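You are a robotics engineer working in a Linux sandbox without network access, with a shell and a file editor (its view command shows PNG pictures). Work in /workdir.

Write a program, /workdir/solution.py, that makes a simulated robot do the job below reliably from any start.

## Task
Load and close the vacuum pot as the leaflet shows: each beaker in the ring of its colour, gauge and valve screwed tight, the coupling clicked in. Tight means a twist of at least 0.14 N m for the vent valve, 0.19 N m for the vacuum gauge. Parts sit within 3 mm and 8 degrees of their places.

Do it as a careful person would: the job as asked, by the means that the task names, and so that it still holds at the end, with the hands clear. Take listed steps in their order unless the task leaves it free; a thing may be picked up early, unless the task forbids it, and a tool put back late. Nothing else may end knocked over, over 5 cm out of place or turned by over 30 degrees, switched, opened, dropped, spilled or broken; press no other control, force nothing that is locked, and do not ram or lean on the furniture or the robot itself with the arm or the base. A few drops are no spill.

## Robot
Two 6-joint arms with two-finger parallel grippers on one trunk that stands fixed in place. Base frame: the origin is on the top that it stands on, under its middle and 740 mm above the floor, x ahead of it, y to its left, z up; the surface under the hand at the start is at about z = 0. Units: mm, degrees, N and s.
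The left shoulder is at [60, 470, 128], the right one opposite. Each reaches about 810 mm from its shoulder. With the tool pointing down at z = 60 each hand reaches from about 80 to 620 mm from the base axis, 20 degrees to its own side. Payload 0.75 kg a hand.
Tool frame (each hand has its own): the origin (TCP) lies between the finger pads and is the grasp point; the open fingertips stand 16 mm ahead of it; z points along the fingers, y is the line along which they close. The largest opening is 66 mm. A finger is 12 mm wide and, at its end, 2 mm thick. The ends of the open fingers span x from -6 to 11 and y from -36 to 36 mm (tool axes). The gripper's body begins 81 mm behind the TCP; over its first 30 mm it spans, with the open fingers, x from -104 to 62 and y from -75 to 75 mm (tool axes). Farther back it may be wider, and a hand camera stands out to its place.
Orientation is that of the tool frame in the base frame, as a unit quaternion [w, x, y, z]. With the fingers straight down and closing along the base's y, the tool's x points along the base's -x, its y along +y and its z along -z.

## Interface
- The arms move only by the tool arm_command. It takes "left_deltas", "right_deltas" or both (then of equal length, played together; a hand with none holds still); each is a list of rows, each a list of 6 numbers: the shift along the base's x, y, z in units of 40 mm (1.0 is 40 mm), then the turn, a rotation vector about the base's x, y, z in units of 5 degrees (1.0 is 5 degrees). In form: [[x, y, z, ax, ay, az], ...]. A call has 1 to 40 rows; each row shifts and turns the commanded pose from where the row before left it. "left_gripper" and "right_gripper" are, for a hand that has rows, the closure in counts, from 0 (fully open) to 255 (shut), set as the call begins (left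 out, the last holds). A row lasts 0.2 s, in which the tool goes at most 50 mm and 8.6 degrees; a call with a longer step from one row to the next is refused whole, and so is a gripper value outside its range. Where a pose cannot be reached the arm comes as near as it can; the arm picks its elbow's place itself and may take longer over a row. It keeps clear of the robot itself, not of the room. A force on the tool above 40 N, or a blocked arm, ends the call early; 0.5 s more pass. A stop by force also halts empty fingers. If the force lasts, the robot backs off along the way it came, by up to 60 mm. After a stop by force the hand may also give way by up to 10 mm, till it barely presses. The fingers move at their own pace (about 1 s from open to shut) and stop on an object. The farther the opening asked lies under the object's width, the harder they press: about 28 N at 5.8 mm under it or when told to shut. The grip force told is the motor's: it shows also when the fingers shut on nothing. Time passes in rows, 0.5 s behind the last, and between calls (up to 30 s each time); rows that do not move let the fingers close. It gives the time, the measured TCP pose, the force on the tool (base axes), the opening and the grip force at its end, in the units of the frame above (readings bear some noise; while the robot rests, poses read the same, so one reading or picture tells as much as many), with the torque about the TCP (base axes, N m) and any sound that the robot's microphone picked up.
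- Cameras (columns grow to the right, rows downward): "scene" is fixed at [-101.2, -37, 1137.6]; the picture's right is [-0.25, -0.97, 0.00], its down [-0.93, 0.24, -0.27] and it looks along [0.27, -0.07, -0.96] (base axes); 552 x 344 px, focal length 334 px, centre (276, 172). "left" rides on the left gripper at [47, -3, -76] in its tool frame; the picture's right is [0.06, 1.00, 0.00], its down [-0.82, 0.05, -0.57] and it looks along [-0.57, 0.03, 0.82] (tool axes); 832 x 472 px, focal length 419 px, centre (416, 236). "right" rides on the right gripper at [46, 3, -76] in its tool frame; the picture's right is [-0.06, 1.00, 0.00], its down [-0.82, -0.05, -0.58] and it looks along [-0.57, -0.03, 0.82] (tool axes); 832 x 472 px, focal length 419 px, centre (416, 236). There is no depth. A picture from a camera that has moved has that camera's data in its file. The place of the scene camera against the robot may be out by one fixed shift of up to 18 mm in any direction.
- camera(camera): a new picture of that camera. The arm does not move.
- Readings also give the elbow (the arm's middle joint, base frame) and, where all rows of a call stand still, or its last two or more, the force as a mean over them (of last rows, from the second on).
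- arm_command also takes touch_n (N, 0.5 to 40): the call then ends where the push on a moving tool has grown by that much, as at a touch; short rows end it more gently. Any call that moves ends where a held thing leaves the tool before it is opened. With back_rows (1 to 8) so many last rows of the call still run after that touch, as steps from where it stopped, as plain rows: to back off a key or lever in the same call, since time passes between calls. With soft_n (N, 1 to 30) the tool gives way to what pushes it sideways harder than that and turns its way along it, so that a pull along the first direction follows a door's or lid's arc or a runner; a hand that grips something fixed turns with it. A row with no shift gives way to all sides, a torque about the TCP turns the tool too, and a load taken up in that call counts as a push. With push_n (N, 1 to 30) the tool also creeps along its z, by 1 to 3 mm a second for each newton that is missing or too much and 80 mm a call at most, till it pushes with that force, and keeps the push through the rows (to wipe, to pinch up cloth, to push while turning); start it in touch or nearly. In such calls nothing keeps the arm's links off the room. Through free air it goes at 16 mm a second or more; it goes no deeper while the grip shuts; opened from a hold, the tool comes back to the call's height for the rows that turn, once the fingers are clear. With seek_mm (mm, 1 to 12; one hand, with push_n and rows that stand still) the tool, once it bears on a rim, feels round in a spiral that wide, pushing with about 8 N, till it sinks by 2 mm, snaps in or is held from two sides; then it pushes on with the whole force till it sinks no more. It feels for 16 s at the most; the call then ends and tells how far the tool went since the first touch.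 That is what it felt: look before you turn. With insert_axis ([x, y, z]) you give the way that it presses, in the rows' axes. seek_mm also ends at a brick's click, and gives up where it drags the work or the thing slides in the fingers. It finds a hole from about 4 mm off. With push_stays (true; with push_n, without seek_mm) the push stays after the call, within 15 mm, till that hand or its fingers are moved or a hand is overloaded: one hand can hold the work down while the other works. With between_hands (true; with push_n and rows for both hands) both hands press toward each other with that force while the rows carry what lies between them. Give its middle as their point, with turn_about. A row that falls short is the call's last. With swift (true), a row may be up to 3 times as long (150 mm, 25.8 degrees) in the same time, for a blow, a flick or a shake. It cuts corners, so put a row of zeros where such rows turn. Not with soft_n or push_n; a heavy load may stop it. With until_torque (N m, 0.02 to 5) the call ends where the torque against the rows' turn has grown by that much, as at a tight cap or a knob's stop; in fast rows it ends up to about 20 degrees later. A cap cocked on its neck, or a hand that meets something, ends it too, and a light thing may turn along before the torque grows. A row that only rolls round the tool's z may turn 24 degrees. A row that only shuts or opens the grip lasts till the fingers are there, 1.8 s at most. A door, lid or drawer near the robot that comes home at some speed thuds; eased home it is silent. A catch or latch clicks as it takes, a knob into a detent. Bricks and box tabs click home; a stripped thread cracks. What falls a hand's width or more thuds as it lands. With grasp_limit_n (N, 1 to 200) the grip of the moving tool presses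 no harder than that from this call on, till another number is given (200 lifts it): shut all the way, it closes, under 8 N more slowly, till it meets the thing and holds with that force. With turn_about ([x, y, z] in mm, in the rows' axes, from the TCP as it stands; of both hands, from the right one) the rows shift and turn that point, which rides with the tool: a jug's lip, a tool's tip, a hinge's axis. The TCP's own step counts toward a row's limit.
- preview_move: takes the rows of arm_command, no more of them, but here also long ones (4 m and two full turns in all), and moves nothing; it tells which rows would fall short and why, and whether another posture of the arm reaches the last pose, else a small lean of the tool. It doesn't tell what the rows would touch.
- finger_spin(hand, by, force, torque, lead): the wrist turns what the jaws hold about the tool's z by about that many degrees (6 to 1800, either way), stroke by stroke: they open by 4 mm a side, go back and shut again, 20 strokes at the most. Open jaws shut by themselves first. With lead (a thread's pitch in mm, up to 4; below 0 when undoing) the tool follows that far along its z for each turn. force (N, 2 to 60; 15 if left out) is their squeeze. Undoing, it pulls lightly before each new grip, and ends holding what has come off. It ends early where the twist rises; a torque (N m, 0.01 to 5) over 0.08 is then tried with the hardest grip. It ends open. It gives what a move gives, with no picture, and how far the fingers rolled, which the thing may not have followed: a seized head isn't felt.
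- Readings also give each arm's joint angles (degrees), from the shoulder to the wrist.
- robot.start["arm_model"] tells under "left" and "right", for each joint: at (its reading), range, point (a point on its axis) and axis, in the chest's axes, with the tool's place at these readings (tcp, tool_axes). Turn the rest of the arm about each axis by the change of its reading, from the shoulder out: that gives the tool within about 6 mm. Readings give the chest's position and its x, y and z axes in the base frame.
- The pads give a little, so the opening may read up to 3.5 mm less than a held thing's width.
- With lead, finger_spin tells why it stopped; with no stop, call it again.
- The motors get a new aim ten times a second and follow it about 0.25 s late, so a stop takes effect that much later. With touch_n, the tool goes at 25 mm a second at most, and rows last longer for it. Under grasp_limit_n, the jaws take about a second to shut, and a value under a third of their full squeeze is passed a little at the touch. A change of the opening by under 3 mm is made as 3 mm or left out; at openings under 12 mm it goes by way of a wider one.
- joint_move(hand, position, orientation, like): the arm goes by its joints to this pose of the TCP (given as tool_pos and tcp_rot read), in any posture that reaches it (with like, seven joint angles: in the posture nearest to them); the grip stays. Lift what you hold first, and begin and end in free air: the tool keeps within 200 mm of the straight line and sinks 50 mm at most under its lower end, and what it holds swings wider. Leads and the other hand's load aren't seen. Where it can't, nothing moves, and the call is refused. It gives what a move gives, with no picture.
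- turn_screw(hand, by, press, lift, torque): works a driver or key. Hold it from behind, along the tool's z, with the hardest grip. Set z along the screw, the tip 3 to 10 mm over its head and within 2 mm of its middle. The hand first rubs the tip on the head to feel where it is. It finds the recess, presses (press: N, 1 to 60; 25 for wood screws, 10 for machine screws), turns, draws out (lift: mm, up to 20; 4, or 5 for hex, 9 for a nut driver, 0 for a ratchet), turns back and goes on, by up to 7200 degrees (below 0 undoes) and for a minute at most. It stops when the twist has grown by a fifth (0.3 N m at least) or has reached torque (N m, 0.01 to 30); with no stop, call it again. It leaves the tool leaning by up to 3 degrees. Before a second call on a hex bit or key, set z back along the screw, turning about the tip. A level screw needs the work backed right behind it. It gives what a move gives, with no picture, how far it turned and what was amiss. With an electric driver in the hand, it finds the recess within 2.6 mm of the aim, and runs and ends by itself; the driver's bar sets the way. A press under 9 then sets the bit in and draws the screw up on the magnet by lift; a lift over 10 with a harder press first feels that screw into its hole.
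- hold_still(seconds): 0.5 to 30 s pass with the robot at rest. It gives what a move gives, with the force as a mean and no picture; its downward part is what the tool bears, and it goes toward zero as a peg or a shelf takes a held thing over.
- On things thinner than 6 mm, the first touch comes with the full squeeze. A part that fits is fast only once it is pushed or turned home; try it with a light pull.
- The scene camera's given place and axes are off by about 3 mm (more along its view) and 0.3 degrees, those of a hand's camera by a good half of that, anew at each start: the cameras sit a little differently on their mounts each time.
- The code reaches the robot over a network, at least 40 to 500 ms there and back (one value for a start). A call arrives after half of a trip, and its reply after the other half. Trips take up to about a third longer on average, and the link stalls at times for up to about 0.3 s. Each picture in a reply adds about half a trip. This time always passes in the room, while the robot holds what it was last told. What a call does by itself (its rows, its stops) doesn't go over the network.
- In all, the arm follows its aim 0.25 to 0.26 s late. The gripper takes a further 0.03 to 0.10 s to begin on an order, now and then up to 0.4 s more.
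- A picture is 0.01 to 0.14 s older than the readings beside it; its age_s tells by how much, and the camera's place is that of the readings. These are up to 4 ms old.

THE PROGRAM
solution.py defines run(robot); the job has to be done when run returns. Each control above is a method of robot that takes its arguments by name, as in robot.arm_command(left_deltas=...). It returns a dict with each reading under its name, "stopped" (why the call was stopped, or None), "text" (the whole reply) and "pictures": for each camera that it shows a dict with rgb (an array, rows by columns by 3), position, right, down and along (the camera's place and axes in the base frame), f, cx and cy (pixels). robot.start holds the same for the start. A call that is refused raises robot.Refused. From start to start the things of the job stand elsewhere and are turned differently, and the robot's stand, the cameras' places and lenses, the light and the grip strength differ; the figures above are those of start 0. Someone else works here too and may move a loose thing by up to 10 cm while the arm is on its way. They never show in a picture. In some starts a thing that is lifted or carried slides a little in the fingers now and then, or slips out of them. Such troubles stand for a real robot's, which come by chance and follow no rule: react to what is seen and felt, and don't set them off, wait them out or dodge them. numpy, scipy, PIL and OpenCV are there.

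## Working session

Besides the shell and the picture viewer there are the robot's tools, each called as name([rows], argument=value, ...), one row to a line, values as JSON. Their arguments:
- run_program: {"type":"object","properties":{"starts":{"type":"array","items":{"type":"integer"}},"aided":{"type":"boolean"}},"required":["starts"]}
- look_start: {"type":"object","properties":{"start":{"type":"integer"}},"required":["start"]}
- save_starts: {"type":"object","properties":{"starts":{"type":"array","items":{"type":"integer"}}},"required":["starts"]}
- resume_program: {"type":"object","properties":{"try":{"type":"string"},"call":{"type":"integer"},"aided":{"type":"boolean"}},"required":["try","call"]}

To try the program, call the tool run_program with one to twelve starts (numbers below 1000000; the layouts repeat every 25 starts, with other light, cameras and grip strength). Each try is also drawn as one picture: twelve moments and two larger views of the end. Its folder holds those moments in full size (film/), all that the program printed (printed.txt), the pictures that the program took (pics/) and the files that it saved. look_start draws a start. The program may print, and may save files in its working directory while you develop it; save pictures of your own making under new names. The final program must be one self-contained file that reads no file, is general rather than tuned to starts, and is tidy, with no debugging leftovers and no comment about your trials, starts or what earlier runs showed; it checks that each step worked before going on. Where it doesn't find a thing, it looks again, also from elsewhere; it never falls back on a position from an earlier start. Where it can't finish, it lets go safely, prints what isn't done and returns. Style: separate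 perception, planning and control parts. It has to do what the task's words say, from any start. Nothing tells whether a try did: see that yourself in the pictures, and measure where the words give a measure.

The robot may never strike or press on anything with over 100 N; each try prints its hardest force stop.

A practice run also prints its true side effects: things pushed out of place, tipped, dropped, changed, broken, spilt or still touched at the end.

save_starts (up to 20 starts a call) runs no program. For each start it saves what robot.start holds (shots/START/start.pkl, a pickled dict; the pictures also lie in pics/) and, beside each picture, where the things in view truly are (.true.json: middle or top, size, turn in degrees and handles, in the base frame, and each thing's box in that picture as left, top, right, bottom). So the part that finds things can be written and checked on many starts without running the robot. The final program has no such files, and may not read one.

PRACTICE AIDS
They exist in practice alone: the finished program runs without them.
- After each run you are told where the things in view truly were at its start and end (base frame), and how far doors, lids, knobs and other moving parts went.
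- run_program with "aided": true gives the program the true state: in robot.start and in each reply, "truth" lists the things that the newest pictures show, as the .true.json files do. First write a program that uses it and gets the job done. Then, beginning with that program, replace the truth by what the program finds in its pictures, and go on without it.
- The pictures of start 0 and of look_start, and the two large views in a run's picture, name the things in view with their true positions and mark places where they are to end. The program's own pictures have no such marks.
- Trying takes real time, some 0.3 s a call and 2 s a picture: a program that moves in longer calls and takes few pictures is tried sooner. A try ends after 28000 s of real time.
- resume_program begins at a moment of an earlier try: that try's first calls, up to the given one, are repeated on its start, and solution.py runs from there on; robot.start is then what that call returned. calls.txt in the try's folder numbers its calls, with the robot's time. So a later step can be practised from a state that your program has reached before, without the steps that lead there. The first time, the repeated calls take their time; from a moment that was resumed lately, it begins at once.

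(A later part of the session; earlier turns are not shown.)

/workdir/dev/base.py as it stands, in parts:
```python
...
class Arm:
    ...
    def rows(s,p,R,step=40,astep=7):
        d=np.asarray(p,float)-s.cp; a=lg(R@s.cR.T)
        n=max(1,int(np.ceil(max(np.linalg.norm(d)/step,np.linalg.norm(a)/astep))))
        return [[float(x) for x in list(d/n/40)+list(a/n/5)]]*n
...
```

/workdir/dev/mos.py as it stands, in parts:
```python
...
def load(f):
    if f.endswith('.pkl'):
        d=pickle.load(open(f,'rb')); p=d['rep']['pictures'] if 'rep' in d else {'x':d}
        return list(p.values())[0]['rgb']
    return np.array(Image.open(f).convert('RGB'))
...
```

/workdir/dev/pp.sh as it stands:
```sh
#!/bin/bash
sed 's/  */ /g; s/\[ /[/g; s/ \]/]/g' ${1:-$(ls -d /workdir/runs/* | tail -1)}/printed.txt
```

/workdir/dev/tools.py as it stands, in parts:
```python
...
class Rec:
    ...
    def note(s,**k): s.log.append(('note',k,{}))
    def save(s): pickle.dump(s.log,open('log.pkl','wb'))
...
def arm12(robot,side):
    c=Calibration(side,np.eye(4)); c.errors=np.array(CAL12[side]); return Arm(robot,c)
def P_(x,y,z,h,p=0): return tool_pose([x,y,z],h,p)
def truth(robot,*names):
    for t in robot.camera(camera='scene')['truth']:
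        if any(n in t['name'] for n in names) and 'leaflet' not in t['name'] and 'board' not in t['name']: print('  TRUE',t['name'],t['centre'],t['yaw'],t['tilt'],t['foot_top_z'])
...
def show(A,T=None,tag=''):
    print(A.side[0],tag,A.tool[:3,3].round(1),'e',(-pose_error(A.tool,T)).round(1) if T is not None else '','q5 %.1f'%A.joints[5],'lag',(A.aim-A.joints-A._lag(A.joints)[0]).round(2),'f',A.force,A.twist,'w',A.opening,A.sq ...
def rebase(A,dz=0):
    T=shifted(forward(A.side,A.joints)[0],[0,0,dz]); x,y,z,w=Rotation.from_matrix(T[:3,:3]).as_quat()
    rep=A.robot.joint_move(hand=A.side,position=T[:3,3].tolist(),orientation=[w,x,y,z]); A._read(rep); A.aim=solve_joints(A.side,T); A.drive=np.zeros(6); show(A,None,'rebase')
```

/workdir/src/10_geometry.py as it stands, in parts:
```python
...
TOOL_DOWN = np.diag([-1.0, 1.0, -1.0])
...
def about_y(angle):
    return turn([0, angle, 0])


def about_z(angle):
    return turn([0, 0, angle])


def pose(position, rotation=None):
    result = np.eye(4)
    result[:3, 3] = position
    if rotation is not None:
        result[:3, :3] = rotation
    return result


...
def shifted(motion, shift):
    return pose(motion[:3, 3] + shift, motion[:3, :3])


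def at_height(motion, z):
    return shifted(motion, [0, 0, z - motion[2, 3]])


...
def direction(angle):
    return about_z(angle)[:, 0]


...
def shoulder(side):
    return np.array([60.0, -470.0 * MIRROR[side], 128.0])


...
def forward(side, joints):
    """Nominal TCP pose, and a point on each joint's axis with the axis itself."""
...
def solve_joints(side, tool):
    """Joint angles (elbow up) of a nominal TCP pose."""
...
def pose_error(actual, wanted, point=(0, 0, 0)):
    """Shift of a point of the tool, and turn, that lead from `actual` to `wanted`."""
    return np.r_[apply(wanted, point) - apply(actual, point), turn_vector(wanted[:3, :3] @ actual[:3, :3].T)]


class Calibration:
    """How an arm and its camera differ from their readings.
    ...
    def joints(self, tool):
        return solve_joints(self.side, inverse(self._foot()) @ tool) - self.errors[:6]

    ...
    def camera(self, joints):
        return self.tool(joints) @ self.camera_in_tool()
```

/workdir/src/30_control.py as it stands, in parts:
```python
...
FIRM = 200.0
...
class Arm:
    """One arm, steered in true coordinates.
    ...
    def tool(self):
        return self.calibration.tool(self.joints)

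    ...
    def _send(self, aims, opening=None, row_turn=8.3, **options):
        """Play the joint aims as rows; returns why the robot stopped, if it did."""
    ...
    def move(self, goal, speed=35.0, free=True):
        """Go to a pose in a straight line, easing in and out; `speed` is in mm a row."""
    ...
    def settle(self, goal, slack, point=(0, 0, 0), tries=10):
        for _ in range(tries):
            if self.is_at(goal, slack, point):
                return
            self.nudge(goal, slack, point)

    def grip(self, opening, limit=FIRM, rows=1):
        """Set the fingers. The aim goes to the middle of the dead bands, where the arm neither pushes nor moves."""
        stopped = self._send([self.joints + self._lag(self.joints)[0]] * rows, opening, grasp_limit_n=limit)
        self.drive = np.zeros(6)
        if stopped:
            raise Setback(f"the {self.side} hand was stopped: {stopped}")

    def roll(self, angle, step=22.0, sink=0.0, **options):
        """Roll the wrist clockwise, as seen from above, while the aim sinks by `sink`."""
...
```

View /workdir/runs/021_start12/film.png

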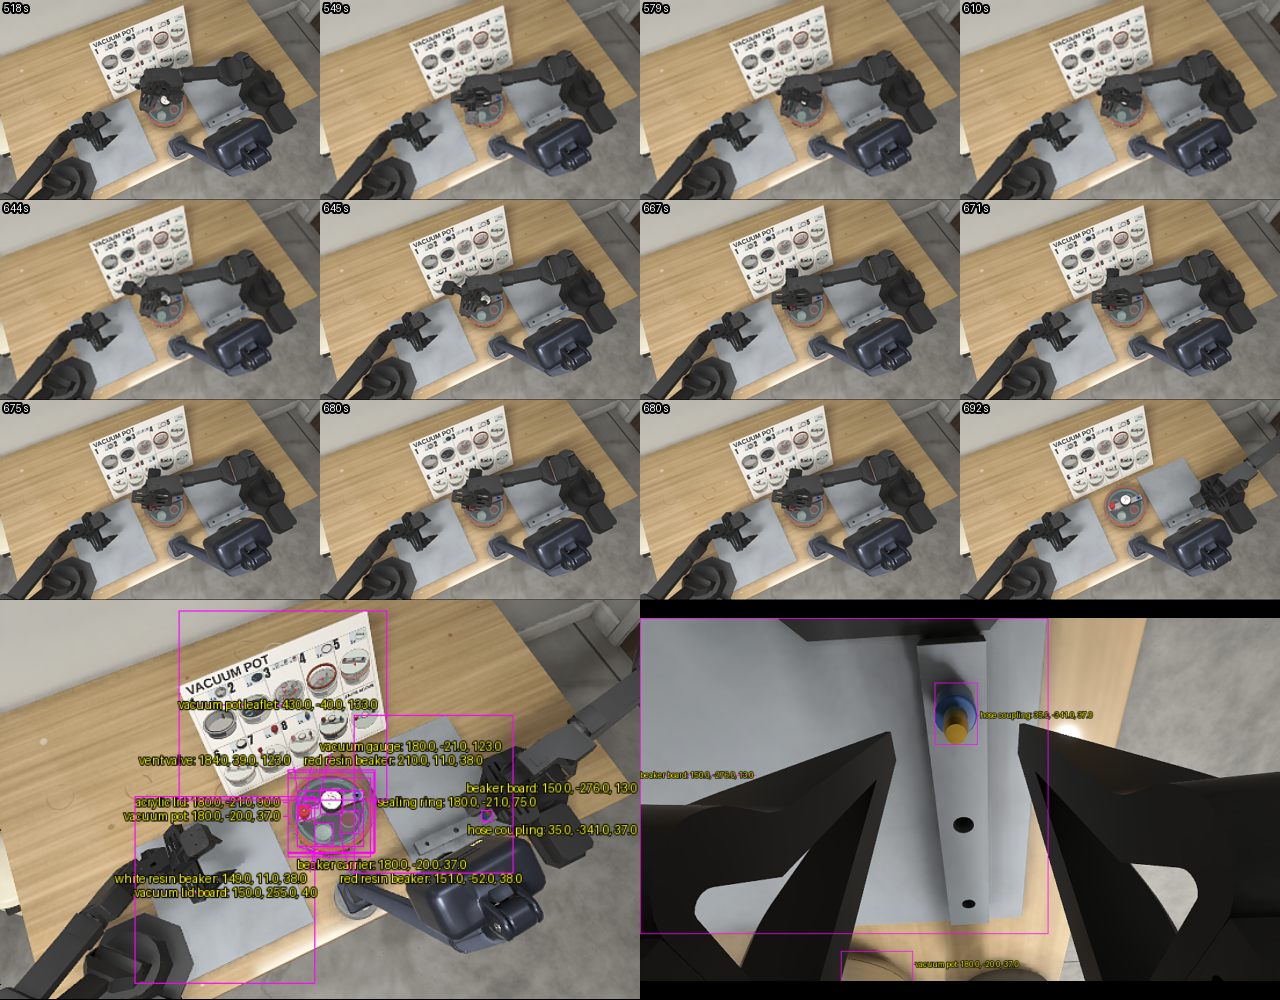

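```bash
cd /workdir; python - <<'E'
import json,glob,numpy as np
for nm in ('hose coupling','vent valve','vacuum gauge','beaker carrier','acrylic lid','sealing ring','vacuum pot'):
    P=[]
    for s in range(25):
        for f in glob.glob(f'shots/{s}/pics/*.true.json'):
            for t in json.load(open(f))['things']:
                if t['name']==nm: P.append(tuple(t['centre'][:2])+(s,))
    P=sorted(set(P),key=lambda p:p[2]); A=np.array(P)
    print(nm,len(P),A[:,:2].min(0),A[:,:2].max(0))
    if nm=='hose coupling': print([(p[2],p[0],p[1],int(np.hypot(p[0]-60,p[1]+470))) for p in P])
E
cat > dev/e16.py <<'E'
def run(robot):
    R=Arm(robot,Calibration('right',np.eye(4)))
    def prev(Ts):
        last=forward('right',R.aim)[0]; rows=[]
        for T in Ts:
            rows.append((pose_error(last,T)/[40,40,40,5,5,5]).tolist()); last=T
        return robot.preview_move(right_deltas=rows)['text']
    R.move(P_(60,-250,220,90))
    first=True
    for h in (90,45,0,-45,135,180):
      for lean in (0,10,20,30):
        out=[]
        for d in (150,140,130,120,110,100,90,80):
            az=100; p=shoulder('right')*[1,1,0]+direction(az)*d+[0,0,42]
            Rm=about_z(az)@about_y(lean)@about_z(h-az)@TOOL_DOWN
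            T=pose(p,Rm); txt=prev([pose([60,-250,220],Rm),at_height(T,200),T])
            if first: print(txt); first=False
            bad='short' in txt and 'row' in txt
            if bad: out.append('%d: %s'%(d,txt[:110].replace('\n',' '))); break
        print(h,lean,out)
E
cat src/10_geometry.py src/30_control.py dev/tools.py dev/e16.py > solution.py
```

```text
hose coupling 23 [  32. -342.] [  47. -331.]
[(0, 35.0, -340.0, 132), (1, 35.0, -340.0, 132), (2, 32.0, -339.0, 133), (3, 35.0, -340.0, 132), (4, 39.0, -331.0, 140), (5, 47.0, -333.0, 137), (6, 35.0, -340.0, 132), (7, 35.0, -340.0, 132), (8, 39.0, -331.0, 140), (9, 45.0, -342.0, 128), (10, 35.0, -340.0, 132), (11, 46.0, -335.0, 135), (12, 35.0, -340.0, 132), (13, 35.0, -340.0, 132), (14, 35.0, -340.0, 132), (16, 35.0, -340.0, 132), (17, 44.0, -335.0, 135), (19, 35.0, -340.0, 132), (20, 35.0, -340.0, 132), (21, 35.0, -340.0, 132), (22, 35.0, -340.0, 132), (23, 35.0, -340.0, 132), (24, 35.0, -340.0, 132)]
vent valve 25 [  33. -192.] [  46. -181.]
vacuum gauge 25 [  33. -267.] [  46. -256.]
beaker carrier 25 [ 62. 166.] [ 80. 190.]
acrylic lid 25 [197. 289.] [220. 308.]
sealing ring 25 [ 198. -276.] [ 211. -263.]
vacuum pot 25 [180. -32.] [221.  -9.]
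```

run_program(starts=[12], aided=true)

```text
start 12: the program ran to its end; ended at 15 s after 43 calls; force stops 0; side effects: none; picture: runs/022_start12/film.png
truly, at the start (base frame, mm): vacuum pot middle [180.0, -20.0, 37.0], turned -90.0 degrees; beaker carrier middle [72.0, 187.0, 37.0], turned -90.0 degrees; red resin beaker middle [236.0, -311.0, 34.0], turned -90.0 degrees; red resin beaker middle [236.0, -239.0, 34.0], turned -90.0 degrees; grey resin beaker middle [164.0, -239.0, 34.0], turned -90.0 degrees; white resin beaker middle [164.0, -311.0, 34.0], turned -90.0 degrees; sealing ring middle [200.0, -275.0, 14.0], turned -90.0 degrees; acrylic lid middle [210.0, 305.0, 30.0], turned -90.0 degrees; vacuum gauge middle [35.0, -265.0, 36.0], turned -90.0 degrees; vent valve middle [35.0, -190.0, 36.0], turned -90.0 degrees; hose coupling middle [35.0, -340.0, 37.0], turned -90.0 degrees; beaker board middle [150.0, -275.0, 13.0], turned -90.0 degrees; vacuum lid board middle [150.0, 255.0, 4.0], turned -90.0 degrees
truly, at the end (base frame, mm): vacuum pot middle [180.0, -20.0, 37.0], turned -90.0 degrees; beaker carrier middle [72.0, 187.0, 37.0], turned -90.0 degrees; red resin beaker middle [236.0, -311.0, 34.0], turned -90.0 degrees; red resin beaker middle [236.0, -239.0, 34.0], turned -90.0 degrees; grey resin beaker middle [164.0, -239.0, 34.0], turned -90.0 degrees; white resin beaker middle [164.0, -311.0, 34.0], turned -90.0 degrees; sealing ring middle [200.0, -275.0, 14.0], turned -90.0 degrees; acrylic lid middle [210.0, 305.0, 30.0], turned -90.0 degrees; vacuum gauge middle [35.0, -265.0, 36.0], turned -90.0 degrees; vent valve middle [35.0, -190.0, 36.0], turned -90.0 degrees; beaker board middle [150.0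, -275.0, 13.0], turned -90.0 degrees; vacuum lid board middle [150.0, 255.0, 4.0], turned -90.0 degrees; vacuum pot leaflet middle [430.0, -40.0, 133.0], turned -89.0 degrees
would fall short: row 3 (row 3: the arm would meet the robot's body; short by 48.0 mm and 0.0 degre"]
45 10 ["150: right hand would fall short: row 3 (row 3: the arm would meet the robot's body; short by 39.0 mm and 0.0 degre"]
45 20 ["140: right hand would fall short: row 3 (row 3: the arm would meet the robot's body; short by 54.0 mm and 0.0 degre"]
45 30 ["140: right hand would fall short: row 3 (row 3: the arm would meet the robot's body; short by 48.0 mm and 0.0 degre"]
0 0 ["150: right hand would fall short: row 3 (row 3: the arm would meet the robot's body; short by 53.0 mm and 0.0 degre"]
0 10 ["150: right hand would fall short: row 3 (row 3: the arm would meet the robot's body; short by 53.0 mm and 0.0 degre"]
0 20 ["150: right hand would fall short: row 3 (row 3: the arm would meet the robot's body; short by 49.0 mm and 0.0 degre"]
0 30 ["150: right hand would fall short: row 3 (row 3: the arm would meet the robot's body; short by 42.0 mm and 0.0 degre"]
-45 0 ["150: right hand would fall short: row 3 (row 3: the arm would meet the robot's body; short by 31.0 mm and 0.0 degre"]
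-45 10 ["150: right hand would fall short: row 3 (row 3: the arm would meet the robot's body; short by 15.0 mm and 0.0 degre"]
-45 20 ["140: right hand would fall short: row 3 (row 3: the arm would meet the robot's body; short by 38.0 mm and 0.0 degre"]
-45 30 ["140: right hand would fall short: row 3 (row 3: the arm would meet the robot's body; short by 48.0 mm and 0.0 degre"]
135 0 ["150: right hand would fall short: row 3 (row 3: the arm would meet the robot's body; short by 35.0 mm and 0.0 degre"]
135 10 ["150: right hand would fall short: row 3 (row 3: the arm would meet the robot's body; short by 11.0 mm and 0.0 degre"]
135 20 ["140: right hand would fall short: row 3 (row 3: the arm would meet the robot's body; short by 56.0 mm and 0.0 degre"]
135 30 ["140: right hand would fall short: row 3 (row 3: the arm would meet the robot's body; short by 51.0 mm and 0.0 degre"]
180 0 ["150: right hand would fall short: row 3 (row 3: the arm would meet the robot's body; short by 54.0 mm and 0.0 degre"]
180 10 ["150: right hand would fall short: row 3 (row 3: the arm would meet the robot's body; short by 54.0 mm and 0.0 degre"]
180 20 ["150: right hand would fall short: row 3 (row 3: the arm would meet the robot's body; short by 49.0 mm and 0.0 degre"]
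180 30 ["150: right hand would fall short: row 3 (row 3: the arm would meet the robot's body; short by 42.0 mm and 0.0 degre"]
```

```bash
cd /workdir; dev/pp.sh | head -110
```

```text
every row is in reach
90 0 ["130: right hand would fall short: row 3 (row 3: the arm would meet the robot's body; short by 4.0 mm and 0.0 degree"]
90 10 ["110: right hand would fall short: row 3 (row 3: the arm would meet the robot's body; short by 65.0 mm and 0.0 degre"]
90 20 ["120: right hand would fall short: row 3 (row 3: the arm would meet the robot's body; short by 12.0 mm and 0.0 degre"]
90 30 ["120: right hand would fall short: row 3 (row 3: the arm would meet the robot's body; short by 60.0 mm and 0.0 degre"]
45 0 ["150: right hand would fall short: row 3 (row 3: the arm would meet the robot's body; short by 48.0 mm and 0.0 degre"]
45 10 ["150: right hand would fall short: row 3 (row 3: the arm would meet the robot's body; short by 39.0 mm and 0.0 degre"]
45 20 ["140: right hand would fall short: row 3 (row 3: the arm would meet the robot's body; short by 54.0 mm and 0.0 degre"]
45 30 ["140: right hand would fall short: row 3 (row 3: the arm would meet the robot's body; short by 48.0 mm and 0.0 degre"]
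0 0 ["150: right hand would fall short: row 3 (row 3: the arm would meet the robot's body; short by 53.0 mm and 0.0 degre"]
0 10 ["150: right hand would fall short: row 3 (row 3: the arm would meet the robot's body; short by 53.0 mm and 0.0 degre"]
0 20 ["150: right hand would fall short: row 3 (row 3: the arm would meet the robot's body; short by 49.0 mm and 0.0 degre"]
0 30 ["150: right hand would fall short: row 3 (row 3: the arm would meet the robot's body; short by 42.0 mm and 0.0 degre"]
-45 0 ["150: right hand would fall short: row 3 (row 3: the arm would meet the robot's body; short by 31.0 mm and 0.0 degre"]
-45 10 ["150: right hand would fall short: row 3 (row 3: the arm would meet the robot's body; short by 15.0 mm and 0.0 degre"]
-45 20 ["140: right hand would fall short: row 3 (row 3: the arm would meet the robot's body; short by 38.0 mm and 0.0 degre"]
-45 30 ["140: right hand would fall short: row 3 (row 3: the arm would meet the robot's body; short by 48.0 mm and 0.0 degre"]
135 0 ["150: right hand would fall short: row 3 (row 3: the arm would meet the robot's body; short by 35.0 mm and 0.0 degre"]
135 10 ["150: right hand would fall short: row 3 (row 3: the arm would meet the robot's body; short by 11.0 mm and 0.0 degre"]
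135 20 ["140: right hand would fall short: row 3 (row 3: the arm would meet the robot's body; short by 56.0 mm and 0.0 degre"]
135 30 ["140: right hand would fall short: row 3 (row 3: the arm would meet the robot's body; short by 51.0 mm and 0.0 degre"]
180 0 ["150: right hand would fall short: row 3 (row 3: the arm would meet the robot's body; short by 54.0 mm and 0.0 degre"]
180 10 ["150: right hand would fall short: row 3 (row 3: the arm would meet the robot's body; short by 54.0 mm and 0.0 degre"]
180 20 ["150: right hand would fall short: row 3 (row 3: the arm would meet the robot's body; short by 49.0 mm and 0.0 degre"]
180 30 ["150: right hand would fall short: row 3 (row 3: the arm would meet the robot's body; short by 42.0 mm and 0.0 degre"]
```

```bash
cd /workdir; cat > dev/e16.py <<'E'
def run(robot):
    R=Arm(robot,Calibration('right',np.eye(4)))
    def prev(Ts):
        last=forward('right',R.aim)[0]; rows=[]
        for T in Ts:
            rows.append((pose_error(last,T)/[40,40,40,5,5,5]).tolist()); last=T
        return robot.preview_move(right_deltas=rows)['text']
    R.move(P_(60,-250,220,90))
    def reach(dh,lean,z,az=100):
        Rm=about_z(az)@about_y(lean)@about_z(dh)@TOOL_DOWN
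        ds=np.arange(180,60,-4); Ts=[pose([60,-250,220],Rm)]+[pose(shoulder('right')*[1,1,0]+direction(az)*d+[0,0,z],Rm) for d in ds]
        txt=prev(Ts)
        if 'fall short' not in txt: return 0
        import re
        k=int(re.search(r'row[s]? (\d+)',txt).group(1)); return int(ds[max(k-2,0)])
    for op in (66,30):
      R.grip(op,rows=6)
      for z in (42,60,80):
        print('open',op,'z',z)
        for dh in (-165,-20,-10,0,10,20,165):
            print('  dh',dh,[reach(dh,l,z) for l in (0,5,10,15,20,30,40)])
    for az in (80,90,110,120): print('az',az,[reach(0,l,42,az) for l in (0,5,10,15,20,30)],[reach(0,l,60,az) for l in (0,5,10,15,20,30)])
E
cat src/10_geometry.py src/30_control.py dev/tools.py dev/e16.py > solution.py
```

```text
(no output)
```

run_program(starts=[12], aided=true)

```text
start 12: the program ran to its end; ended at 91 s after 345 calls; force stops 0; side effects: none; picture: runs/023_start12/film.png
truly, at the start (base frame, mm): vacuum pot middle [180.0, -20.0, 37.0], turned -90.0 degrees; beaker carrier middle [72.0, 187.0, 37.0], turned -90.0 degrees; red resin beaker middle [236.0, -311.0, 34.0], turned -90.0 degrees; red resin beaker middle [236.0, -239.0, 34.0], turned -90.0 degrees; grey resin beaker middle [164.0, -239.0, 34.0], turned -90.0 degrees; white resin beaker middle [164.0, -311.0, 34.0], turned -90.0 degrees; sealing ring middle [200.0, -275.0, 14.0], turned -90.0 degrees; acrylic lid middle [210.0, 305.0, 30.0], turned -90.0 degrees; vacuum gauge middle [35.0, -265.0, 36.0], turned -90.0 degrees; vent valve middle [35.0, -190.0, 36.0], turned -90.0 degrees; hose coupling middle [35.0, -340.0, 37.0], turned -90.0 degrees; beaker board middle [150.0, -275.0, 13.0], turned -90.0 degrees; vacuum lid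 board middle [150.0, 255.0, 4.0], turned -90.0 degrees
truly, at the end (base frame, mm): vacuum pot middle [180.0, -20.0, 37.0], turned -90.0 degrees; beaker carrier middle [72.0, 187.0, 37.0], turned -90.0 degrees; red resin beaker middle [236.0, -311.0, 34.0], turned -90.0 degrees; red resin beaker middle [236.0, -239.0, 34.0], turned -90.0 degrees; grey resin beaker middle [164.0, -239.0, 34.0], turned -90.0 degrees; white resin beaker middle [164.0, -311.0, 34.0], turned -90.0 degrees; sealing ring middle [200.0, -275.0, 14.0], turned -90.0 degrees; acrylic lid middle [210.0, 305.0, 30.0], turned -90.0 degrees; vacuum gauge middle [35.0, -265.0, 36.0], turned -90.0 degrees; vent valve middle [35.0, -190.0, 36.0], turned -90.0 degrees; hose coupling middle [35.0, -340.0, 37.0], turned -90.0 degrees; beaker board middle [150.0, -275.0, 13.0], turned -90.0 degrees; vacuum lid board middle [150.0, 255.0, 4.0], turned -90.0 degrees; vacuum pot leaflet middle [430.0, -40.0, 133.0], turned -89.0 degrees
open 66 z 42
  dh -165 [140, 136, 128, 128, 124, 124, 124]
  dh -20 [132, 128, 124, 120, 120, 124, 124]
  dh -10 [124, 120, 112, 112, 112, 116, 116]
  dh 0 [128, 124, 120, 116, 120, 120, 124]
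  dh 10 [136, 132, 124, 124, 124, 128, 128]
  dh 20 [144, 140, 132, 128, 132, 132, 132]
  dh 165 [136, 124, 120, 112, 112, 112, 112]
open 66 z 60
  dh -165 [132, 128, 128, 124, 124, 124, 124]
  dh -20 [124, 124, 120, 120, 124, 124, 124]
  dh -10 [116, 112, 112, 116, 116, 116, 116]
  dh 0 [120, 120, 116, 120, 120, 120, 124]
  dh 10 [128, 124, 124, 124, 124, 128, 128]
  dh 20 [136, 132, 128, 132, 132, 132, 132]
  dh 165 [128, 116, 116, 112, 112, 112, 112]
open 66 z 80
  dh -165 [124, 124, 124, 124, 124, 124, 124]
  dh -20 [120, 120, 120, 120, 120, 124, 124]
  dh -10 [112, 112, 112, 116, 116, 116, 116]
  dh 0 [116, 116, 116, 120, 120, 120, 124]
  dh 10 [124, 124, 124, 124, 124, 128, 128]
  dh 20 [132, 132, 128, 132, 132, 132, 132]
  dh 165 [116, 112, 112, 112, 112, 112, 112]
open 30 z 42
  dh -165 [140, 136, 132, 128, 124, 124, 124]
  dh -20 [136, 132, 124, 124, 124, 124, 128]
  dh -10 [132, 128, 120, 120, 120, 124, 124]
  dh 0 [132, 128, 124, 120, 120, 124, 128]
  dh 10 [136, 132, 128, 124, 124, 128, 128]
  dh 20 [144, 140, 132, 128, 128, 128, 132]
  dh 165 [136, 128, 124, 120, 116, 116, 120]
open 30 z 60
  dh -165 [132, 128, 128, 124, 124, 124, 124]
  dh -20 [128, 124, 120, 124, 124, 124, 128]
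  dh -10 [124, 120, 120, 120, 120, 124, 124]
  dh 0 [124, 124, 120, 124, 124, 124, 128]
  dh 10 [128, 128, 124, 124, 124, 128, 128]
  dh 20 [136, 132, 128, 128, 128, 128, 132]
  dh 165 [128, 124, 120, 116, 116, 116, 120]
open 30 z 80
  dh -165 [124, 124, 124, 124, 120, 124, 124]
  dh -20 [124, 124, 124, 124, 124, 124, 128]
  dh -10 [120, 120, 120, 120, 120, 124, 124]
  dh 0 [120, 120, 120, 120, 124, 124, 128]
  dh 10 [124, 124, 124, 124, 124, 128, 128]
  dh 20 [128, 128, 128, 128, 128, 128, 132]
  dh 165 [120, 116, 116, 116, 116, 120, 120]
az 80 [128, 124, 120, 116, 116, 116] [120, 116, 116, 116, 116, 120]
az 90 [132, 128, 120, 120, 120, 124] [124, 120, 120, 120, 120, 124]
az 110 [132, 128, 124, 124, 124, 128] [128, 124, 124, 124, 124, 128]
az 120 [136, 128, 124, 120, 124, 124] [128, 124, 124, 124, 124, 128]
```

```bash
cd /workdir; dev/pp.sh | head -110
```

```text
open 66 z 42
 dh -165 [140, 136, 128, 128, 124, 124, 124]
 dh -20 [132, 128, 124, 120, 120, 124, 124]
 dh -10 [124, 120, 112, 112, 112, 116, 116]
 dh 0 [128, 124, 120, 116, 120, 120, 124]
 dh 10 [136, 132, 124, 124, 124, 128, 128]
 dh 20 [144, 140, 132, 128, 132, 132, 132]
 dh 165 [136, 124, 120, 112, 112, 112, 112]
open 66 z 60
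 dh -165 [132, 128, 128, 124, 124, 124, 124]
 dh -20 [124, 124, 120, 120, 124, 124, 124]
 dh -10 [116, 112, 112, 116, 116, 116, 116]
 dh 0 [120, 120, 116, 120, 120, 120, 124]
 dh 10 [128, 124, 124, 124, 124, 128, 128]
 dh 20 [136, 132, 128, 132, 132, 132, 132]
 dh 165 [128, 116, 116, 112, 112, 112, 112]
open 66 z 80
 dh -165 [124, 124, 124, 124, 124, 124, 124]
 dh -20 [120, 120, 120, 120, 120, 124, 124]
 dh -10 [112, 112, 112, 116, 116, 116, 116]
 dh 0 [116, 116, 116, 120, 120, 120, 124]
 dh 10 [124, 124, 124, 124, 124, 128, 128]
 dh 20 [132, 132, 128, 132, 132, 132, 132]
 dh 165 [116, 112, 112, 112, 112, 112, 112]
open 30 z 42
 dh -165 [140, 136, 132, 128, 124, 124, 124]
 dh -20 [136, 132, 124, 124, 124, 124, 128]
 dh -10 [132, 128, 120, 120, 120, 124, 124]
 dh 0 [132, 128, 124, 120, 120, 124, 128]
 dh 10 [136, 132, 128, 124, 124, 128, 128]
 dh 20 [144, 140, 132, 128, 128, 128, 132]
 dh 165 [136, 128, 124, 120, 116, 116, 120]
open 30 z 60
 dh -165 [132, 128, 128, 124, 124, 124, 124]
 dh -20 [128, 124, 120, 124, 124, 124, 128]
 dh -10 [124, 120, 120, 120, 120, 124, 124]
 dh 0 [124, 124, 120, 124, 124, 124, 128]
 dh 10 [128, 128, 124, 124, 124, 128, 128]
 dh 20 [136, 132, 128, 128, 128, 128, 132]
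 dh 165 [128, 124, 120, 116, 116, 116, 120]
open 30 z 80
 dh -165 [124, 124, 124, 124, 120, 124, 124]
 dh -20 [124, 124, 124, 124, 124, 124, 128]
 dh -10 [120, 120, 120, 120, 120, 124, 124]
 dh 0 [120, 120, 120, 120, 124, 124, 128]
 dh 10 [124, 124, 124, 124, 124, 128, 128]
 dh 20 [128, 128, 128, 128, 128, 128, 132]
 dh 165 [120, 116, 116, 116, 116, 120, 120]
az 80 [128, 124, 120, 116, 116, 116] [120, 116, 116, 116, 116, 120]
az 90 [132, 128, 120, 120, 120, 124] [124, 120, 120, 120, 120, 124]
az 110 [132, 128, 124, 124, 124, 128] [128, 124, 124, 124, 124, 128]
az 120 [136, 128, 124, 120, 124, 124] [128, 124, 124, 124, 124, 128]
```

```bash
cd /workdir
cat > dev/e17.py <<'E'
def run(robot):
    robot=Rec(robot); L=arm12(robot,'left'); R=arm12(robot,'right')
    def both(n): robot.note(target=n); robot.camera(camera='left'); robot.camera(camera='right')
    try:
        rebase(R,4); T=P_(182.8,39,139,76+150); R.settle(T,(.5,2.5,1,8)); show(R,T); R.grip(0,FIRM,3); R.move(shifted(R.tool,[0,0,-3]),free=False); show(R,T,'press')
        q=R.joints[5]; R.roll(200,sink=.8); show(R,T,'fast'); truth(robot,'valve','lid'); p=R.tool[:2,3]
        for i in range(45):
            R.roll(1.5); show(R,None,'tight')
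            if i%3==2: truth(robot,'valve','lid')
            if R.twist>.7 or np.linalg.norm(R.tool[:2,3]-p)>3.5: break
        truth(robot,'valve','lid'); R.grip(40); R.move(at_height(R.tool,200)); both('valve')
        h=101+168
        R.move(P_(35,-320,200,h,20)); robot.note(target='coupling')
        T=P_(35,-341,85,h,20); R.move(T); R.settle(T,(.8,3,1,5)); robot.camera(camera='right'); R.grip(32); T=at_height(T,43); R.move(T,10); R.settle(T,(.5,1.5,.7,5)); show(R,T)
        R.grip(0,FIRM,3); show(R,T); robot.camera(camera='right'); R.move(at_height(T,70),6); show(R,at_height(T,70)); R.move(at_height(T,200)); truth(robot,'coupling'); robot.camera(camera='right')
        L.move(P_(170,220,180,-87,45)); tip=about_y(20).T@[0,0,-32]*[-1,1,-1]; print(tip)
        h=73+165
        R.move(P_(177,-81,200,h,20))
        for x,y in ((177,-81),(178,-81),(176,-81),(177,-80),(177,-82)):
            T=P_(x,y,150,h,20); R.move(T); R.settle(T,(.35,1.5,.8,5),tip); show(R,T,'hover'); truth(robot,'coupling','lid'); both('coupling')
            for z in (145,141):
                T=at_height(T,z); R.move(T,free=False); show(R,T,'  d')
            if R.tool[2,3]<142.5: break
        else: return
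        for i in range(14):
            R._send([solve_joints('right',shifted(forward('right',R.aim)[0],[0,0,-2]))]); show(R,None,'push')
            if i%3==2: truth(robot,'coupling','lid')
            if R.force[2]>30: break
        both('coupling'); R.grip(30); R.move(at_height(T,200)); truth(robot,'coupling','lid'); both('coupling')
    finally: robot.save()
E
cat src/10_geometry.py src/30_control.py dev/tools.py dev/e17.py > solution.py
```

```text
(no output)
```

resume_program(try="020_start12", call=434, aided=true)

```text
start 12: the program crashed; ended at 688 s after 65 calls; force stops 0; side effects: none; picture: runs/024_start12/film.png
truly, at the start (base frame, mm): vacuum pot middle [180.0, -20.0, 37.0], turned -90.0 degrees; beaker carrier middle [72.0, 187.0, 37.0], turned -90.0 degrees; red resin beaker middle [236.0, -311.0, 34.0], turned -90.0 degrees; red resin beaker middle [236.0, -239.0, 34.0], turned -90.0 degrees; grey resin beaker middle [164.0, -239.0, 34.0], turned -90.0 degrees; white resin beaker middle [164.0, -311.0, 34.0], turned -90.0 degrees; sealing ring middle [200.0, -275.0, 14.0], turned -90.0 degrees; acrylic lid middle [210.0, 305.0, 30.0], turned -90.0 degrees; vacuum gauge middle [35.0, -265.0, 36.0], turned -90.0 degrees; vent valve middle [35.0, -190.0, 36.0], turned -90.0 degrees; hose coupling middle [35.0, -340.0, 37.0], turned -90.0 degrees; beaker board middle [150.0, -275.0, 13.0], turned -90.0 degrees; vacuum lid board middle [150.0, 255.0, 4.0], turned -90.0 degrees
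truly, at the end (base frame, mm): vacuum pot middle [180.0, -20.0, 37.0], turned -90.0 degrees; beaker carrier middle [180.0, -20.0, 37.0], turned -90.0 degrees; red resin beaker middle [151.0, -52.0, 38.0], turned -180.0 degrees; red resin beaker middle [210.0, 11.0, 38.0], turned -90.0 degrees; grey resin beaker middle [211.0, -51.0, 38.0], turned 92.0 degrees; white resin beaker middle [149.0, 11.0, 38.0], turned 0.0 degrees; sealing ring middle [180.0, -21.0, 75.0], turned -85.0 degrees; acrylic lid middle [180.0, -21.0, 90.0], turned -94.0 degrees; vacuum gauge middle [180.0, -21.0, 123.0], turned 44.0 degrees; vent valve middle [184.0, 39.0, 123.0], turned 38.0 degrees; hose coupling middle [35.0, -341.0, 37.0], turned -90.0 degrees; vacuum lid board middle [150.0, 255.0, 4.0], turned -90.0 degrees; vacuum pot leaflet middle [430.0, -40.0, 133.0], turned -89.0 degrees; beaker board middle [150.0, -276.0, 13.0], turned -90.0 degrees
]
  TRUE vent valve [184.0, 39.0, 123.0] 38.0 0 [102.0, 144.0]
r tight [182.2  39.3 139.2] e  q5 94.2 lag [-0.09  0.32  0.34  0.   -0.16  1.71] f [-2.2 -7.8 -0.3] 0.37 w 24.5 33.2 673.5 
r tight [182.1  39.6 139.4] e  q5 96.0 lag [-0.1   0.27  0.45 -0.01 -0.18  1.39] f [ -3.8 -13.9  -1.8] 0.34 w 24.7 33.0 674.5 
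r tight [181.9  39.8 139.6] e  q5 98.1 lag [-0.13  0.28  0.47  0.01 -0.17  0.82] f [ -4.3 -12.2  -1.2] 0.19 w 24.5 32.6 675.4 
  TRUE acrylic lid [181.0, -21.0, 90.0] -94.0 0 [68.0, 113.0]
  TRUE vent valve [184.0, 38.0, 124.0] 38.0 0 [103.0, 145.0]
r tight [181.5  40.1 139.6] e  q5 99.6 lag [-0.16  0.25  0.53 -0.01 -0.19  0.8 ] f [ 1.1  5.8 -0.1] 0.22 w 24.5 32.9 676.7 
r tight [181.2  40.1 139.6] e  q5 100.6 lag [-0.2   0.25  0.53 -0.03 -0.19  1.27] f [ 0.3  4.2 -0.4] 0.34 w 24.3 32.8 677.6 
r tight [181.   40.4 139.5] e  q5 101.8 lag [-0.22  0.26  0.51 -0.02 -0.1   1.57] f [ 1.2  4.  -0.4] 0.41 w 24.1 33.2 678.6 
  TRUE acrylic lid [180.0, -21.0, 90.0] -94.0 0 [68.0, 113.0]
  TRUE vent valve [184.0, 38.0, 124.0] 38.0 0 [102.0, 145.0]
r tight [181.   40.9 139.3] e  q5 103.7 lag [-0.23  0.23  0.52 -0.03  0.01  1.17] f [0.5 4.1 0.3] 0.27 w 24.1 33.4 679.8 
r tight [180.8  41.  139.2] e  q5 105.2 lag [-0.27  0.22  0.53 -0.    0.03  1.18] f [ 0.6  4.9 -0.5] 0.29 w 24.0 32.9 680.8 
r tight [180.7  41.4 139.2] e  q5 106.7 lag [-0.26  0.22  0.52 -0.07  0.13  1.21] f [0.  7.2 0.4] 0.26 w 24.0 32.9 681.8 
  TRUE acrylic lid [180.0, -21.0, 90.0] -94.0 0 [68.0, 112.0]
  TRUE vent valve [184.0, 38.0, 123.0] 38.0 0 [102.0, 144.0]
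r tight [180.6  41.4 139.1] e  q5 108.3 lag [-0.26  0.25  0.44 -0.11  0.22  1.09] f [ 3.9 21.4  9.3] 0.28 w 23.8 32.8 683.0 
r tight [180.4  41.7 139.1] e  q5 109.7 lag [-0.29  0.27  0.42 -0.12  0.3   1.21] f [ 3.8 21.6  9.4] 0.32 w 23.8 33.1 684.1 
  TRUE acrylic lid [180.0, -21.0, 90.0] -94.0 0 [68.0, 112.0]
  TRUE vent valve [184.0, 39.0, 123.0] 38.0 0 [102.0, 144.0]
Traceback (most recent call last):
  File "solution.py", line 397, in run
    R.move(P_(35,-320,200,h,20)); robot.note(target='coupling')
    ~~~~~~^^^^^^^^^^^^^^^^^^^^^^
  File "solution.py", line 307, in move
    raise Setback(f"the {self.side} arm cannot reach {np.round(goal[:3, 3])}")
<run_path>.Setback: the right arm cannot reach [  35. -320.  200.]
```

```bash
cd /workdir; dev/pp.sh | head -130; ls runs/024_start12/pics/*_{left,right}.png
```

```text
r rebase [181.7 37.8 137.4] e q5 -149.7 lag [-0.02 1.2 -0.46 -0.02 0.34 0.01] f [-5.3 -18.9 -6.] -0.03 w 35.7 0.2 633.8 
r [182.8 38.8 139.6] e [0. -0.2 0.6 -0.7 -0.1 1.2] q5 -150.6 lag [-0.01 1.17 -0.58 -0.15 0.25 -0.31] f [-5.1 -19.9 -6.8] -0.04 w 35.7 0.0 634.7 
r press [183.1 39.4 140.2] e [0.3 0.4 1.2 -0.5 -0.2 1.3] q5 -150.7 lag [-0.01 0.07 0.84 0.08 -0.58 0.11] f [4.4 18.6 11.7] 0.01 w 24.1 32.9 637.1 
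r fast [182.6 38.9 139.2] e [-0.2 -0.1 0.2 -0.3 0.4 162.] q5 48.6 lag [-0.03 0.32 0.29 -0.01 -0.21 0.8] f [-1.4 -1.8 0.5] 0.05 w 24.1 32.9 639.8 
 TRUE acrylic lid [180.0, -21.0, 90.0] -93.0 0 [68.0, 112.0]
 TRUE vent valve [183.0, 39.0, 123.0] 73.0 0 [102.0, 144.0]
r tight [182.6 38.9 139.2] e q5 50.8 lag [-0.03 0.33 0.29 0.01 -0.2 0.08] f [3.6 9.8 6.4] 0.04 w 24.1 33.2 641.1 
r tight [182.5 38.9 139.2] e q5 52.2 lag [-0.02 0.35 0.24 -0.03 -0.17 0.18] f [3.2 9.7 5.3] 0.06 w 24.1 33.3 642.1 
r tight [182.5 38.9 139.2] e q5 53.3 lag [-0.03 0.35 0.24 0. -0.16 0.59] f [3.5 15.5 9.4] 0.03 w 24.1 33.0 643.0 
 TRUE acrylic lid [180.0, -21.0, 90.0] -93.0 0 [68.0, 112.0]
 TRUE vent valve [183.0, 39.0, 123.0] 69.0 0 [102.0, 144.0]
r tight [182.6 38.9 139.2] e q5 55.1 lag [-0.02 0.36 0.21 -0.02 -0.13 0.28] f [3.1 10.8 6.] 0.07 w 24.1 33.3 644.4 
r tight [182.5 38.8 139.2] e q5 56.3 lag [-0.03 0.42 0.13 -0.01 -0.06 0.59] f [1.7 9.3 6.] 0.11 w 24.1 32.8 645.3 
r tight [182.5 38.9 139.2] e q5 58.0 lag [-0.03 0.41 0.13 -0.01 -0.06 0.41] f [2.6 10.5 6.1] 0.1 w 24.1 32.8 646.3 
 TRUE acrylic lid [180.0, -21.0, 90.0] -93.0 0 [68.0, 112.0]
 TRUE vent valve [183.0, 39.0, 123.0] 64.0 0 [102.0, 144.0]
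r tight [182.6 38.9 139.2] e q5 59.2 lag [-0.04 0.6 -0.21 0.03 0.31 0.68] f [4.4 19.2 11.4] 0.11 w 24.1 33.3 647.6 
r tight [182.6 38.9 139.2] e q5 60.8 lag [-0.04 0.63 -0.26 0.02 0.34 0.58] f [-0.4 -4.4 0.] 0.15 w 24.1 32.6 648.6 
r tight [182.5 38.9 139.3] e q5 62.2 lag [-0.04 0.62 -0.22 0.01 0.29 0.68] f [-4.9 -18.7 -3.] 0.12 w 24.1 33.0 649.5 
 TRUE acrylic lid [180.0, -21.0, 90.0] -93.0 0 [68.0, 112.0]
 TRUE vent valve [183.0, 39.0, 123.0] 60.0 0 [102.0, 144.0]
r tight [182.5 38.9 139.2] e q5 63.6 lag [-0.07 0.58 -0.15 0.08 0.22 0.78] f [-4.5 -18.4 -2.9] 0.14 w 24.1 32.7 650.8 
r tight [182.5 38.9 139.2] e q5 65.0 lag [-0.06 0.52 -0.07 0.05 0.14 0.89] f [-4.3 -17.4 -2.6] 0.16 w 24.1 33.3 651.7 
r tight [182.5 38.9 139.2] e q5 66.8 lag [-0.06 0.49 -0.01 0.06 0.09 0.61] f [-5.2 -18.8 -3.9] 0.19 w 24.1 33.6 652.7 
 TRUE acrylic lid [180.0, -21.0, 90.0] -93.0 0 [68.0, 112.0]
 TRUE vent valve [183.0, 39.0, 123.0] 55.0 0 [102.0, 144.0]
r tight [182.5 38.9 139.1] e q5 68.0 lag [-0.07 0.46 0.04 0.08 0.03 0.89] f [-4.6 -18.5 -2.8] 0.24 w 24.1 33.1 653.9 
r tight [182.5 38.9 139.1] e q5 69.5 lag [-0.04 0.43 0.09 -0.01 -0. 0.9] f [-3. -12.6 -0.4] 0.23 w 24.1 32.7 654.9 
r tight [182.5 38.9 139.1] e q5 70.8 lag [-0.05 0.43 0.1 0.01 -0.01 1.07] f [-2.5 -10.3 0.4] 0.22 w 24.1 32.7 655.8 
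 TRUE acrylic lid [180.0, -21.0, 90.0] -93.0 0 [68.0, 112.0]
 TRUE vent valve [183.0, 39.0, 123.0] 51.0 0 [102.0, 144.0]
r tight [182.5 39. 139.1] e q5 72.4 lag [-0.07 0.43 0.11 0.07 -0. 0.96] f [3.1 10.3 5.9] 0.24 w 24.1 33.2 657.2 
r tight [182.5 38.9 139.1] e q5 73.9 lag [-0.08 0.43 0.1 0.1 -0.02 0.96] f [-3.7 -17.4 -3.2] 0.29 w 24.1 32.8 658.2 
r tight [182.5 38.9 139.2] e q5 75.2 lag [-0.04 0.41 0.14 0. -0.05 1.19] f [-2.2 -13.6 -0.8] 0.31 w 24.1 33.2 659.1 
 TRUE acrylic lid [180.0, -21.0, 90.0] -93.0 0 [68.0, 112.0]
 TRUE vent valve [183.0, 39.0, 123.0] 47.0 0 [102.0, 144.0]
r tight [182.6 39. 139.1] e q5 76.6 lag [-0.06 0.39 0.17 0.06 -0.06 1.29] f [3.3 10.2 7.2] 0.31 w 24.1 33.1 660.4 
r tight [182.5 38.9 139.1] e q5 78.0 lag [-0.08 0.37 0.21 0.1 -0.12 1.39] f [-4.1 -18. -2.8] 0.25 w 24.1 33.2 661.4 
r tight [182.5 39. 139.] e q5 79.7 lag [-0.08 0.36 0.21 0.09 -0.1 1.19] f [-0.9 -5.1 -0.1] 0.3 w 24.1 33.2 662.5 
 TRUE acrylic lid [180.0, -21.0, 90.0] -93.0 0 [68.0, 112.0]
 TRUE vent valve [183.0, 39.0, 123.0] 43.0 0 [102.0, 144.0]
r tight [182.5 39. 139.] e q5 81.2 lag [-0.07 0.36 0.21 0.08 -0.1 1.19] f [3.2 10.1 5.2] 0.3 w 24.1 33.0 663.8 
r tight [182.5 39. 139.1] e q5 82.6 lag [-0.07 0.36 0.22 0.09 -0.12 1.3] f [-3.5 -17.2 -2.4] 0.28 w 24.1 32.9 664.7 
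r tight [182.5 39.1 139.1] e q5 84.1 lag [-0.03 0.25 0.42 -0.01 -0.29 1.31] f [-2.3 -8.6 0.8] 0.28 w 24.1 33.0 665.8 
 TRUE acrylic lid [180.0, -21.0, 90.0] -93.0 0 [68.0, 112.0]
 TRUE vent valve [183.0, 39.0, 123.0] 39.0 0 [102.0, 144.0]
r tight [182.6 39.1 139.] e q5 85.4 lag [-0.07 0.24 0.42 0.08 -0.28 1.51] f [4.4 16.4 9.] 0.37 w 24.1 33.2 667.1 
r tight [182.4 39.1 139.] e q5 86.9 lag [-0.1 0.25 0.42 0.12 -0.28 1.5] f [-0.7 -4.2 0.5] 0.42 w 24.3 33.9 668.0 
r tight [182.3 39.1 138.9] e q5 88.0 lag [-0.1 0.35 0.22 0.11 -0.1 1.88] f [4.3 15.7 11.7] 0.48 w 24.3 32.8 669.0 
 TRUE acrylic lid [180.0, -21.0, 90.0] -93.0 0 [68.0, 112.0]
 TRUE vent valve [183.0, 39.0, 123.0] 39.0 0 [102.0, 144.0]
r tight [182.2 39.1 138.9] e q5 89.7 lag [-0.11 0.35 0.22 0.11 -0.1 1.71] f [-3.1 -13. -0.7] 0.41 w 24.3 32.9 670.3 
r tight [182. 39.2 139.] e q5 91.5 lag [-0.13 0.36 0.23 0.1 -0.09 1.42] f [-4.1 -17.3 -1.9] 0.38 w 24.5 33.0 671.2 
r tight [182.1 39.3 139.2] e q5 93.1 lag [-0.12 0.34 0.29 0.1 -0.12 1.32] f [-4.8 -17.1 -3.] 0.4 w 24.5 33.2 672.2 
 TRUE acrylic lid [180.0, -21.0, 90.0] -93.0 0 [68.0, 112.0]
 TRUE vent valve [184.0, 39.0, 123.0] 38.0 0 [102.0, 144.0]
r tight [182.2 39.3 139.2] e q5 94.2 lag [-0.09 0.32 0.34 0. -0.16 1.71] f [-2.2 -7.8 -0.3] 0.37 w 24.5 33.2 673.5 
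r tight [182.1 39.6 139.4] e q5 96.0 lag [-0.1 0.27 0.45 -0.01 -0.18 1.39] f [-3.8 -13.9 -1.8] 0.34 w 24.7 33.0 674.5 
r tight [181.9 39.8 139.6] e q5 98.1 lag [-0.13 0.28 0.47 0.01 -0.17 0.82] f [-4.3 -12.2 -1.2] 0.19 w 24.5 32.6 675.4 
 TRUE acrylic lid [181.0, -21.0, 90.0] -94.0 0 [68.0, 113.0]
 TRUE vent valve [184.0, 38.0, 124.0] 38.0 0 [103.0, 145.0]
r tight [181.5 40.1 139.6] e q5 99.6 lag [-0.16 0.25 0.53 -0.01 -0.19 0.8] f [1.1 5.8 -0.1] 0.22 w 24.5 32.9 676.7 
r tight [181.2 40.1 139.6] e q5 100.6 lag [-0.2 0.25 0.53 -0.03 -0.19 1.27] f [0.3 4.2 -0.4] 0.34 w 24.3 32.8 677.6 
r tight [181. 40.4 139.5] e q5 101.8 lag [-0.22 0.26 0.51 -0.02 -0.1 1.57] f [1.2 4. -0.4] 0.41 w 24.1 33.2 678.6 
 TRUE acrylic lid [180.0, -21.0, 90.0] -94.0 0 [68.0, 113.0]
 TRUE vent valve [184.0, 38.0, 124.0] 38.0 0 [102.0, 145.0]
r tight [181. 40.9 139.3] e q5 103.7 lag [-0.23 0.23 0.52 -0.03 0.01 1.17] f [0.5 4.1 0.3] 0.27 w 24.1 33.4 679.8 
r tight [180.8 41. 139.2] e q5 105.2 lag [-0.27 0.22 0.53 -0. 0.03 1.18] f [0.6 4.9 -0.5] 0.29 w 24.0 32.9 680.8 
r tight [180.7 41.4 139.2] e q5 106.7 lag [-0.26 0.22 0.52 -0.07 0.13 1.21] f [0. 7.2 0.4] 0.26 w 24.0 32.9 681.8 
 TRUE acrylic lid [180.0, -21.0, 90.0] -94.0 0 [68.0, 112.0]
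 TRUE vent valve [184.0, 38.0, 123.0] 38.0 0 [102.0, 144.0]
r tight [180.6 41.4 139.1] e q5 108.3 lag [-0.26 0.25 0.44 -0.11 0.22 1.09] f [3.9 21.4 9.3] 0.28 w 23.8 32.8 683.0 
r tight [180.4 41.7 139.1] e q5 109.7 lag [-0.29 0.27 0.42 -0.12 0.3 1.21] f [3.8 21.6 9.4] 0.32 w 23.8 33.1 684.1 
 TRUE acrylic lid [180.0, -21.0, 90.0] -94.0 0 [68.0, 112.0]
 TRUE vent valve [184.0, 39.0, 123.0] 38.0 0 [102.0, 144.0]
Traceback (most recent call last):
 File "solution.py", line 397, in run
 R.move(P_(35,-320,200,h,20)); robot.note(target='coupling')
 ~~~~~~^^^^^^^^^^^^^^^^^^^^^^
 File "solution.py", line 307, in move
 raise Setback(f"the {self.side} arm cannot reach {np.round(goal[:3, 3])}")
<run_path>.Setback: the right arm cannot reach [35. -320. 200.]
runs/024_start12/pics/556_left.png
runs/024_start12/pics/557_right.png
```

```bash
cd /workdir
tail -2 runs/024_start12/calls.txt
cat > dev/e18.py <<'E'
def run(robot):
    robot=Rec(robot); L=arm12(robot,'left'); R=arm12(robot,'right')
    def both(n): robot.note(target=n); robot.camera(camera='left'); robot.camera(camera='right')
    try:
        rebase(R,4)
        h=101+160
        R.move(P_(35,-320,200,h,20)); robot.note(target='coupling')
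        T=P_(35,-341,85,h,20); R.move(T); R.settle(T,(.8,3,1,5)); robot.camera(camera='right'); R.grip(32); T=at_height(T,43); R.move(T,10); R.settle(T,(.5,1.5,.7,5)); show(R,T)
        R.grip(0,FIRM,3); show(R,T); robot.camera(camera='right'); R.move(at_height(T,70),6); show(R,at_height(T,70)); R.move(at_height(T,200)); truth(robot,'coupling'); robot.camera(camera='right')
        L.move(P_(170,220,180,-87,45)); tip=T[:3,:3].T@[0,0,-32]; print(tip)
        h=73+160
        R.move(P_(177,-81,200,h,20))
        for x,y in ((176,-81),(177,-81),(175,-81),(176,-80),(176,-82)):
            T=P_(x,y,150,h,20); R.move(T); R.settle(T,(.35,1.5,.8,5),tip); show(R,T,'hover'); truth(robot,'coupling','lid'); both('coupling')
            for z in (145,141):
                T=at_height(T,z); R.move(T,free=False); show(R,T,'  d')
            if R.tool[2,3]<142.5: break
        else: return
        for i in range(14):
            R._send([solve_joints('right',shifted(forward('right',R.aim)[0],[0,0,-2]))]); show(R,None,'push')
            if i%3==2: truth(robot,'coupling','lid')
            if R.force[2]>30: break
        both('coupling'); R.grip(30); R.move(at_height(T,200)); truth(robot,'coupling','lid'); both('coupling')
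    finally: robot.save()
E
cat src/10_geometry.py src/30_control.py dev/tools.py dev/e18.py > solution.py
```

```text
498 687.2 s camera
499 687.5 s camera
```

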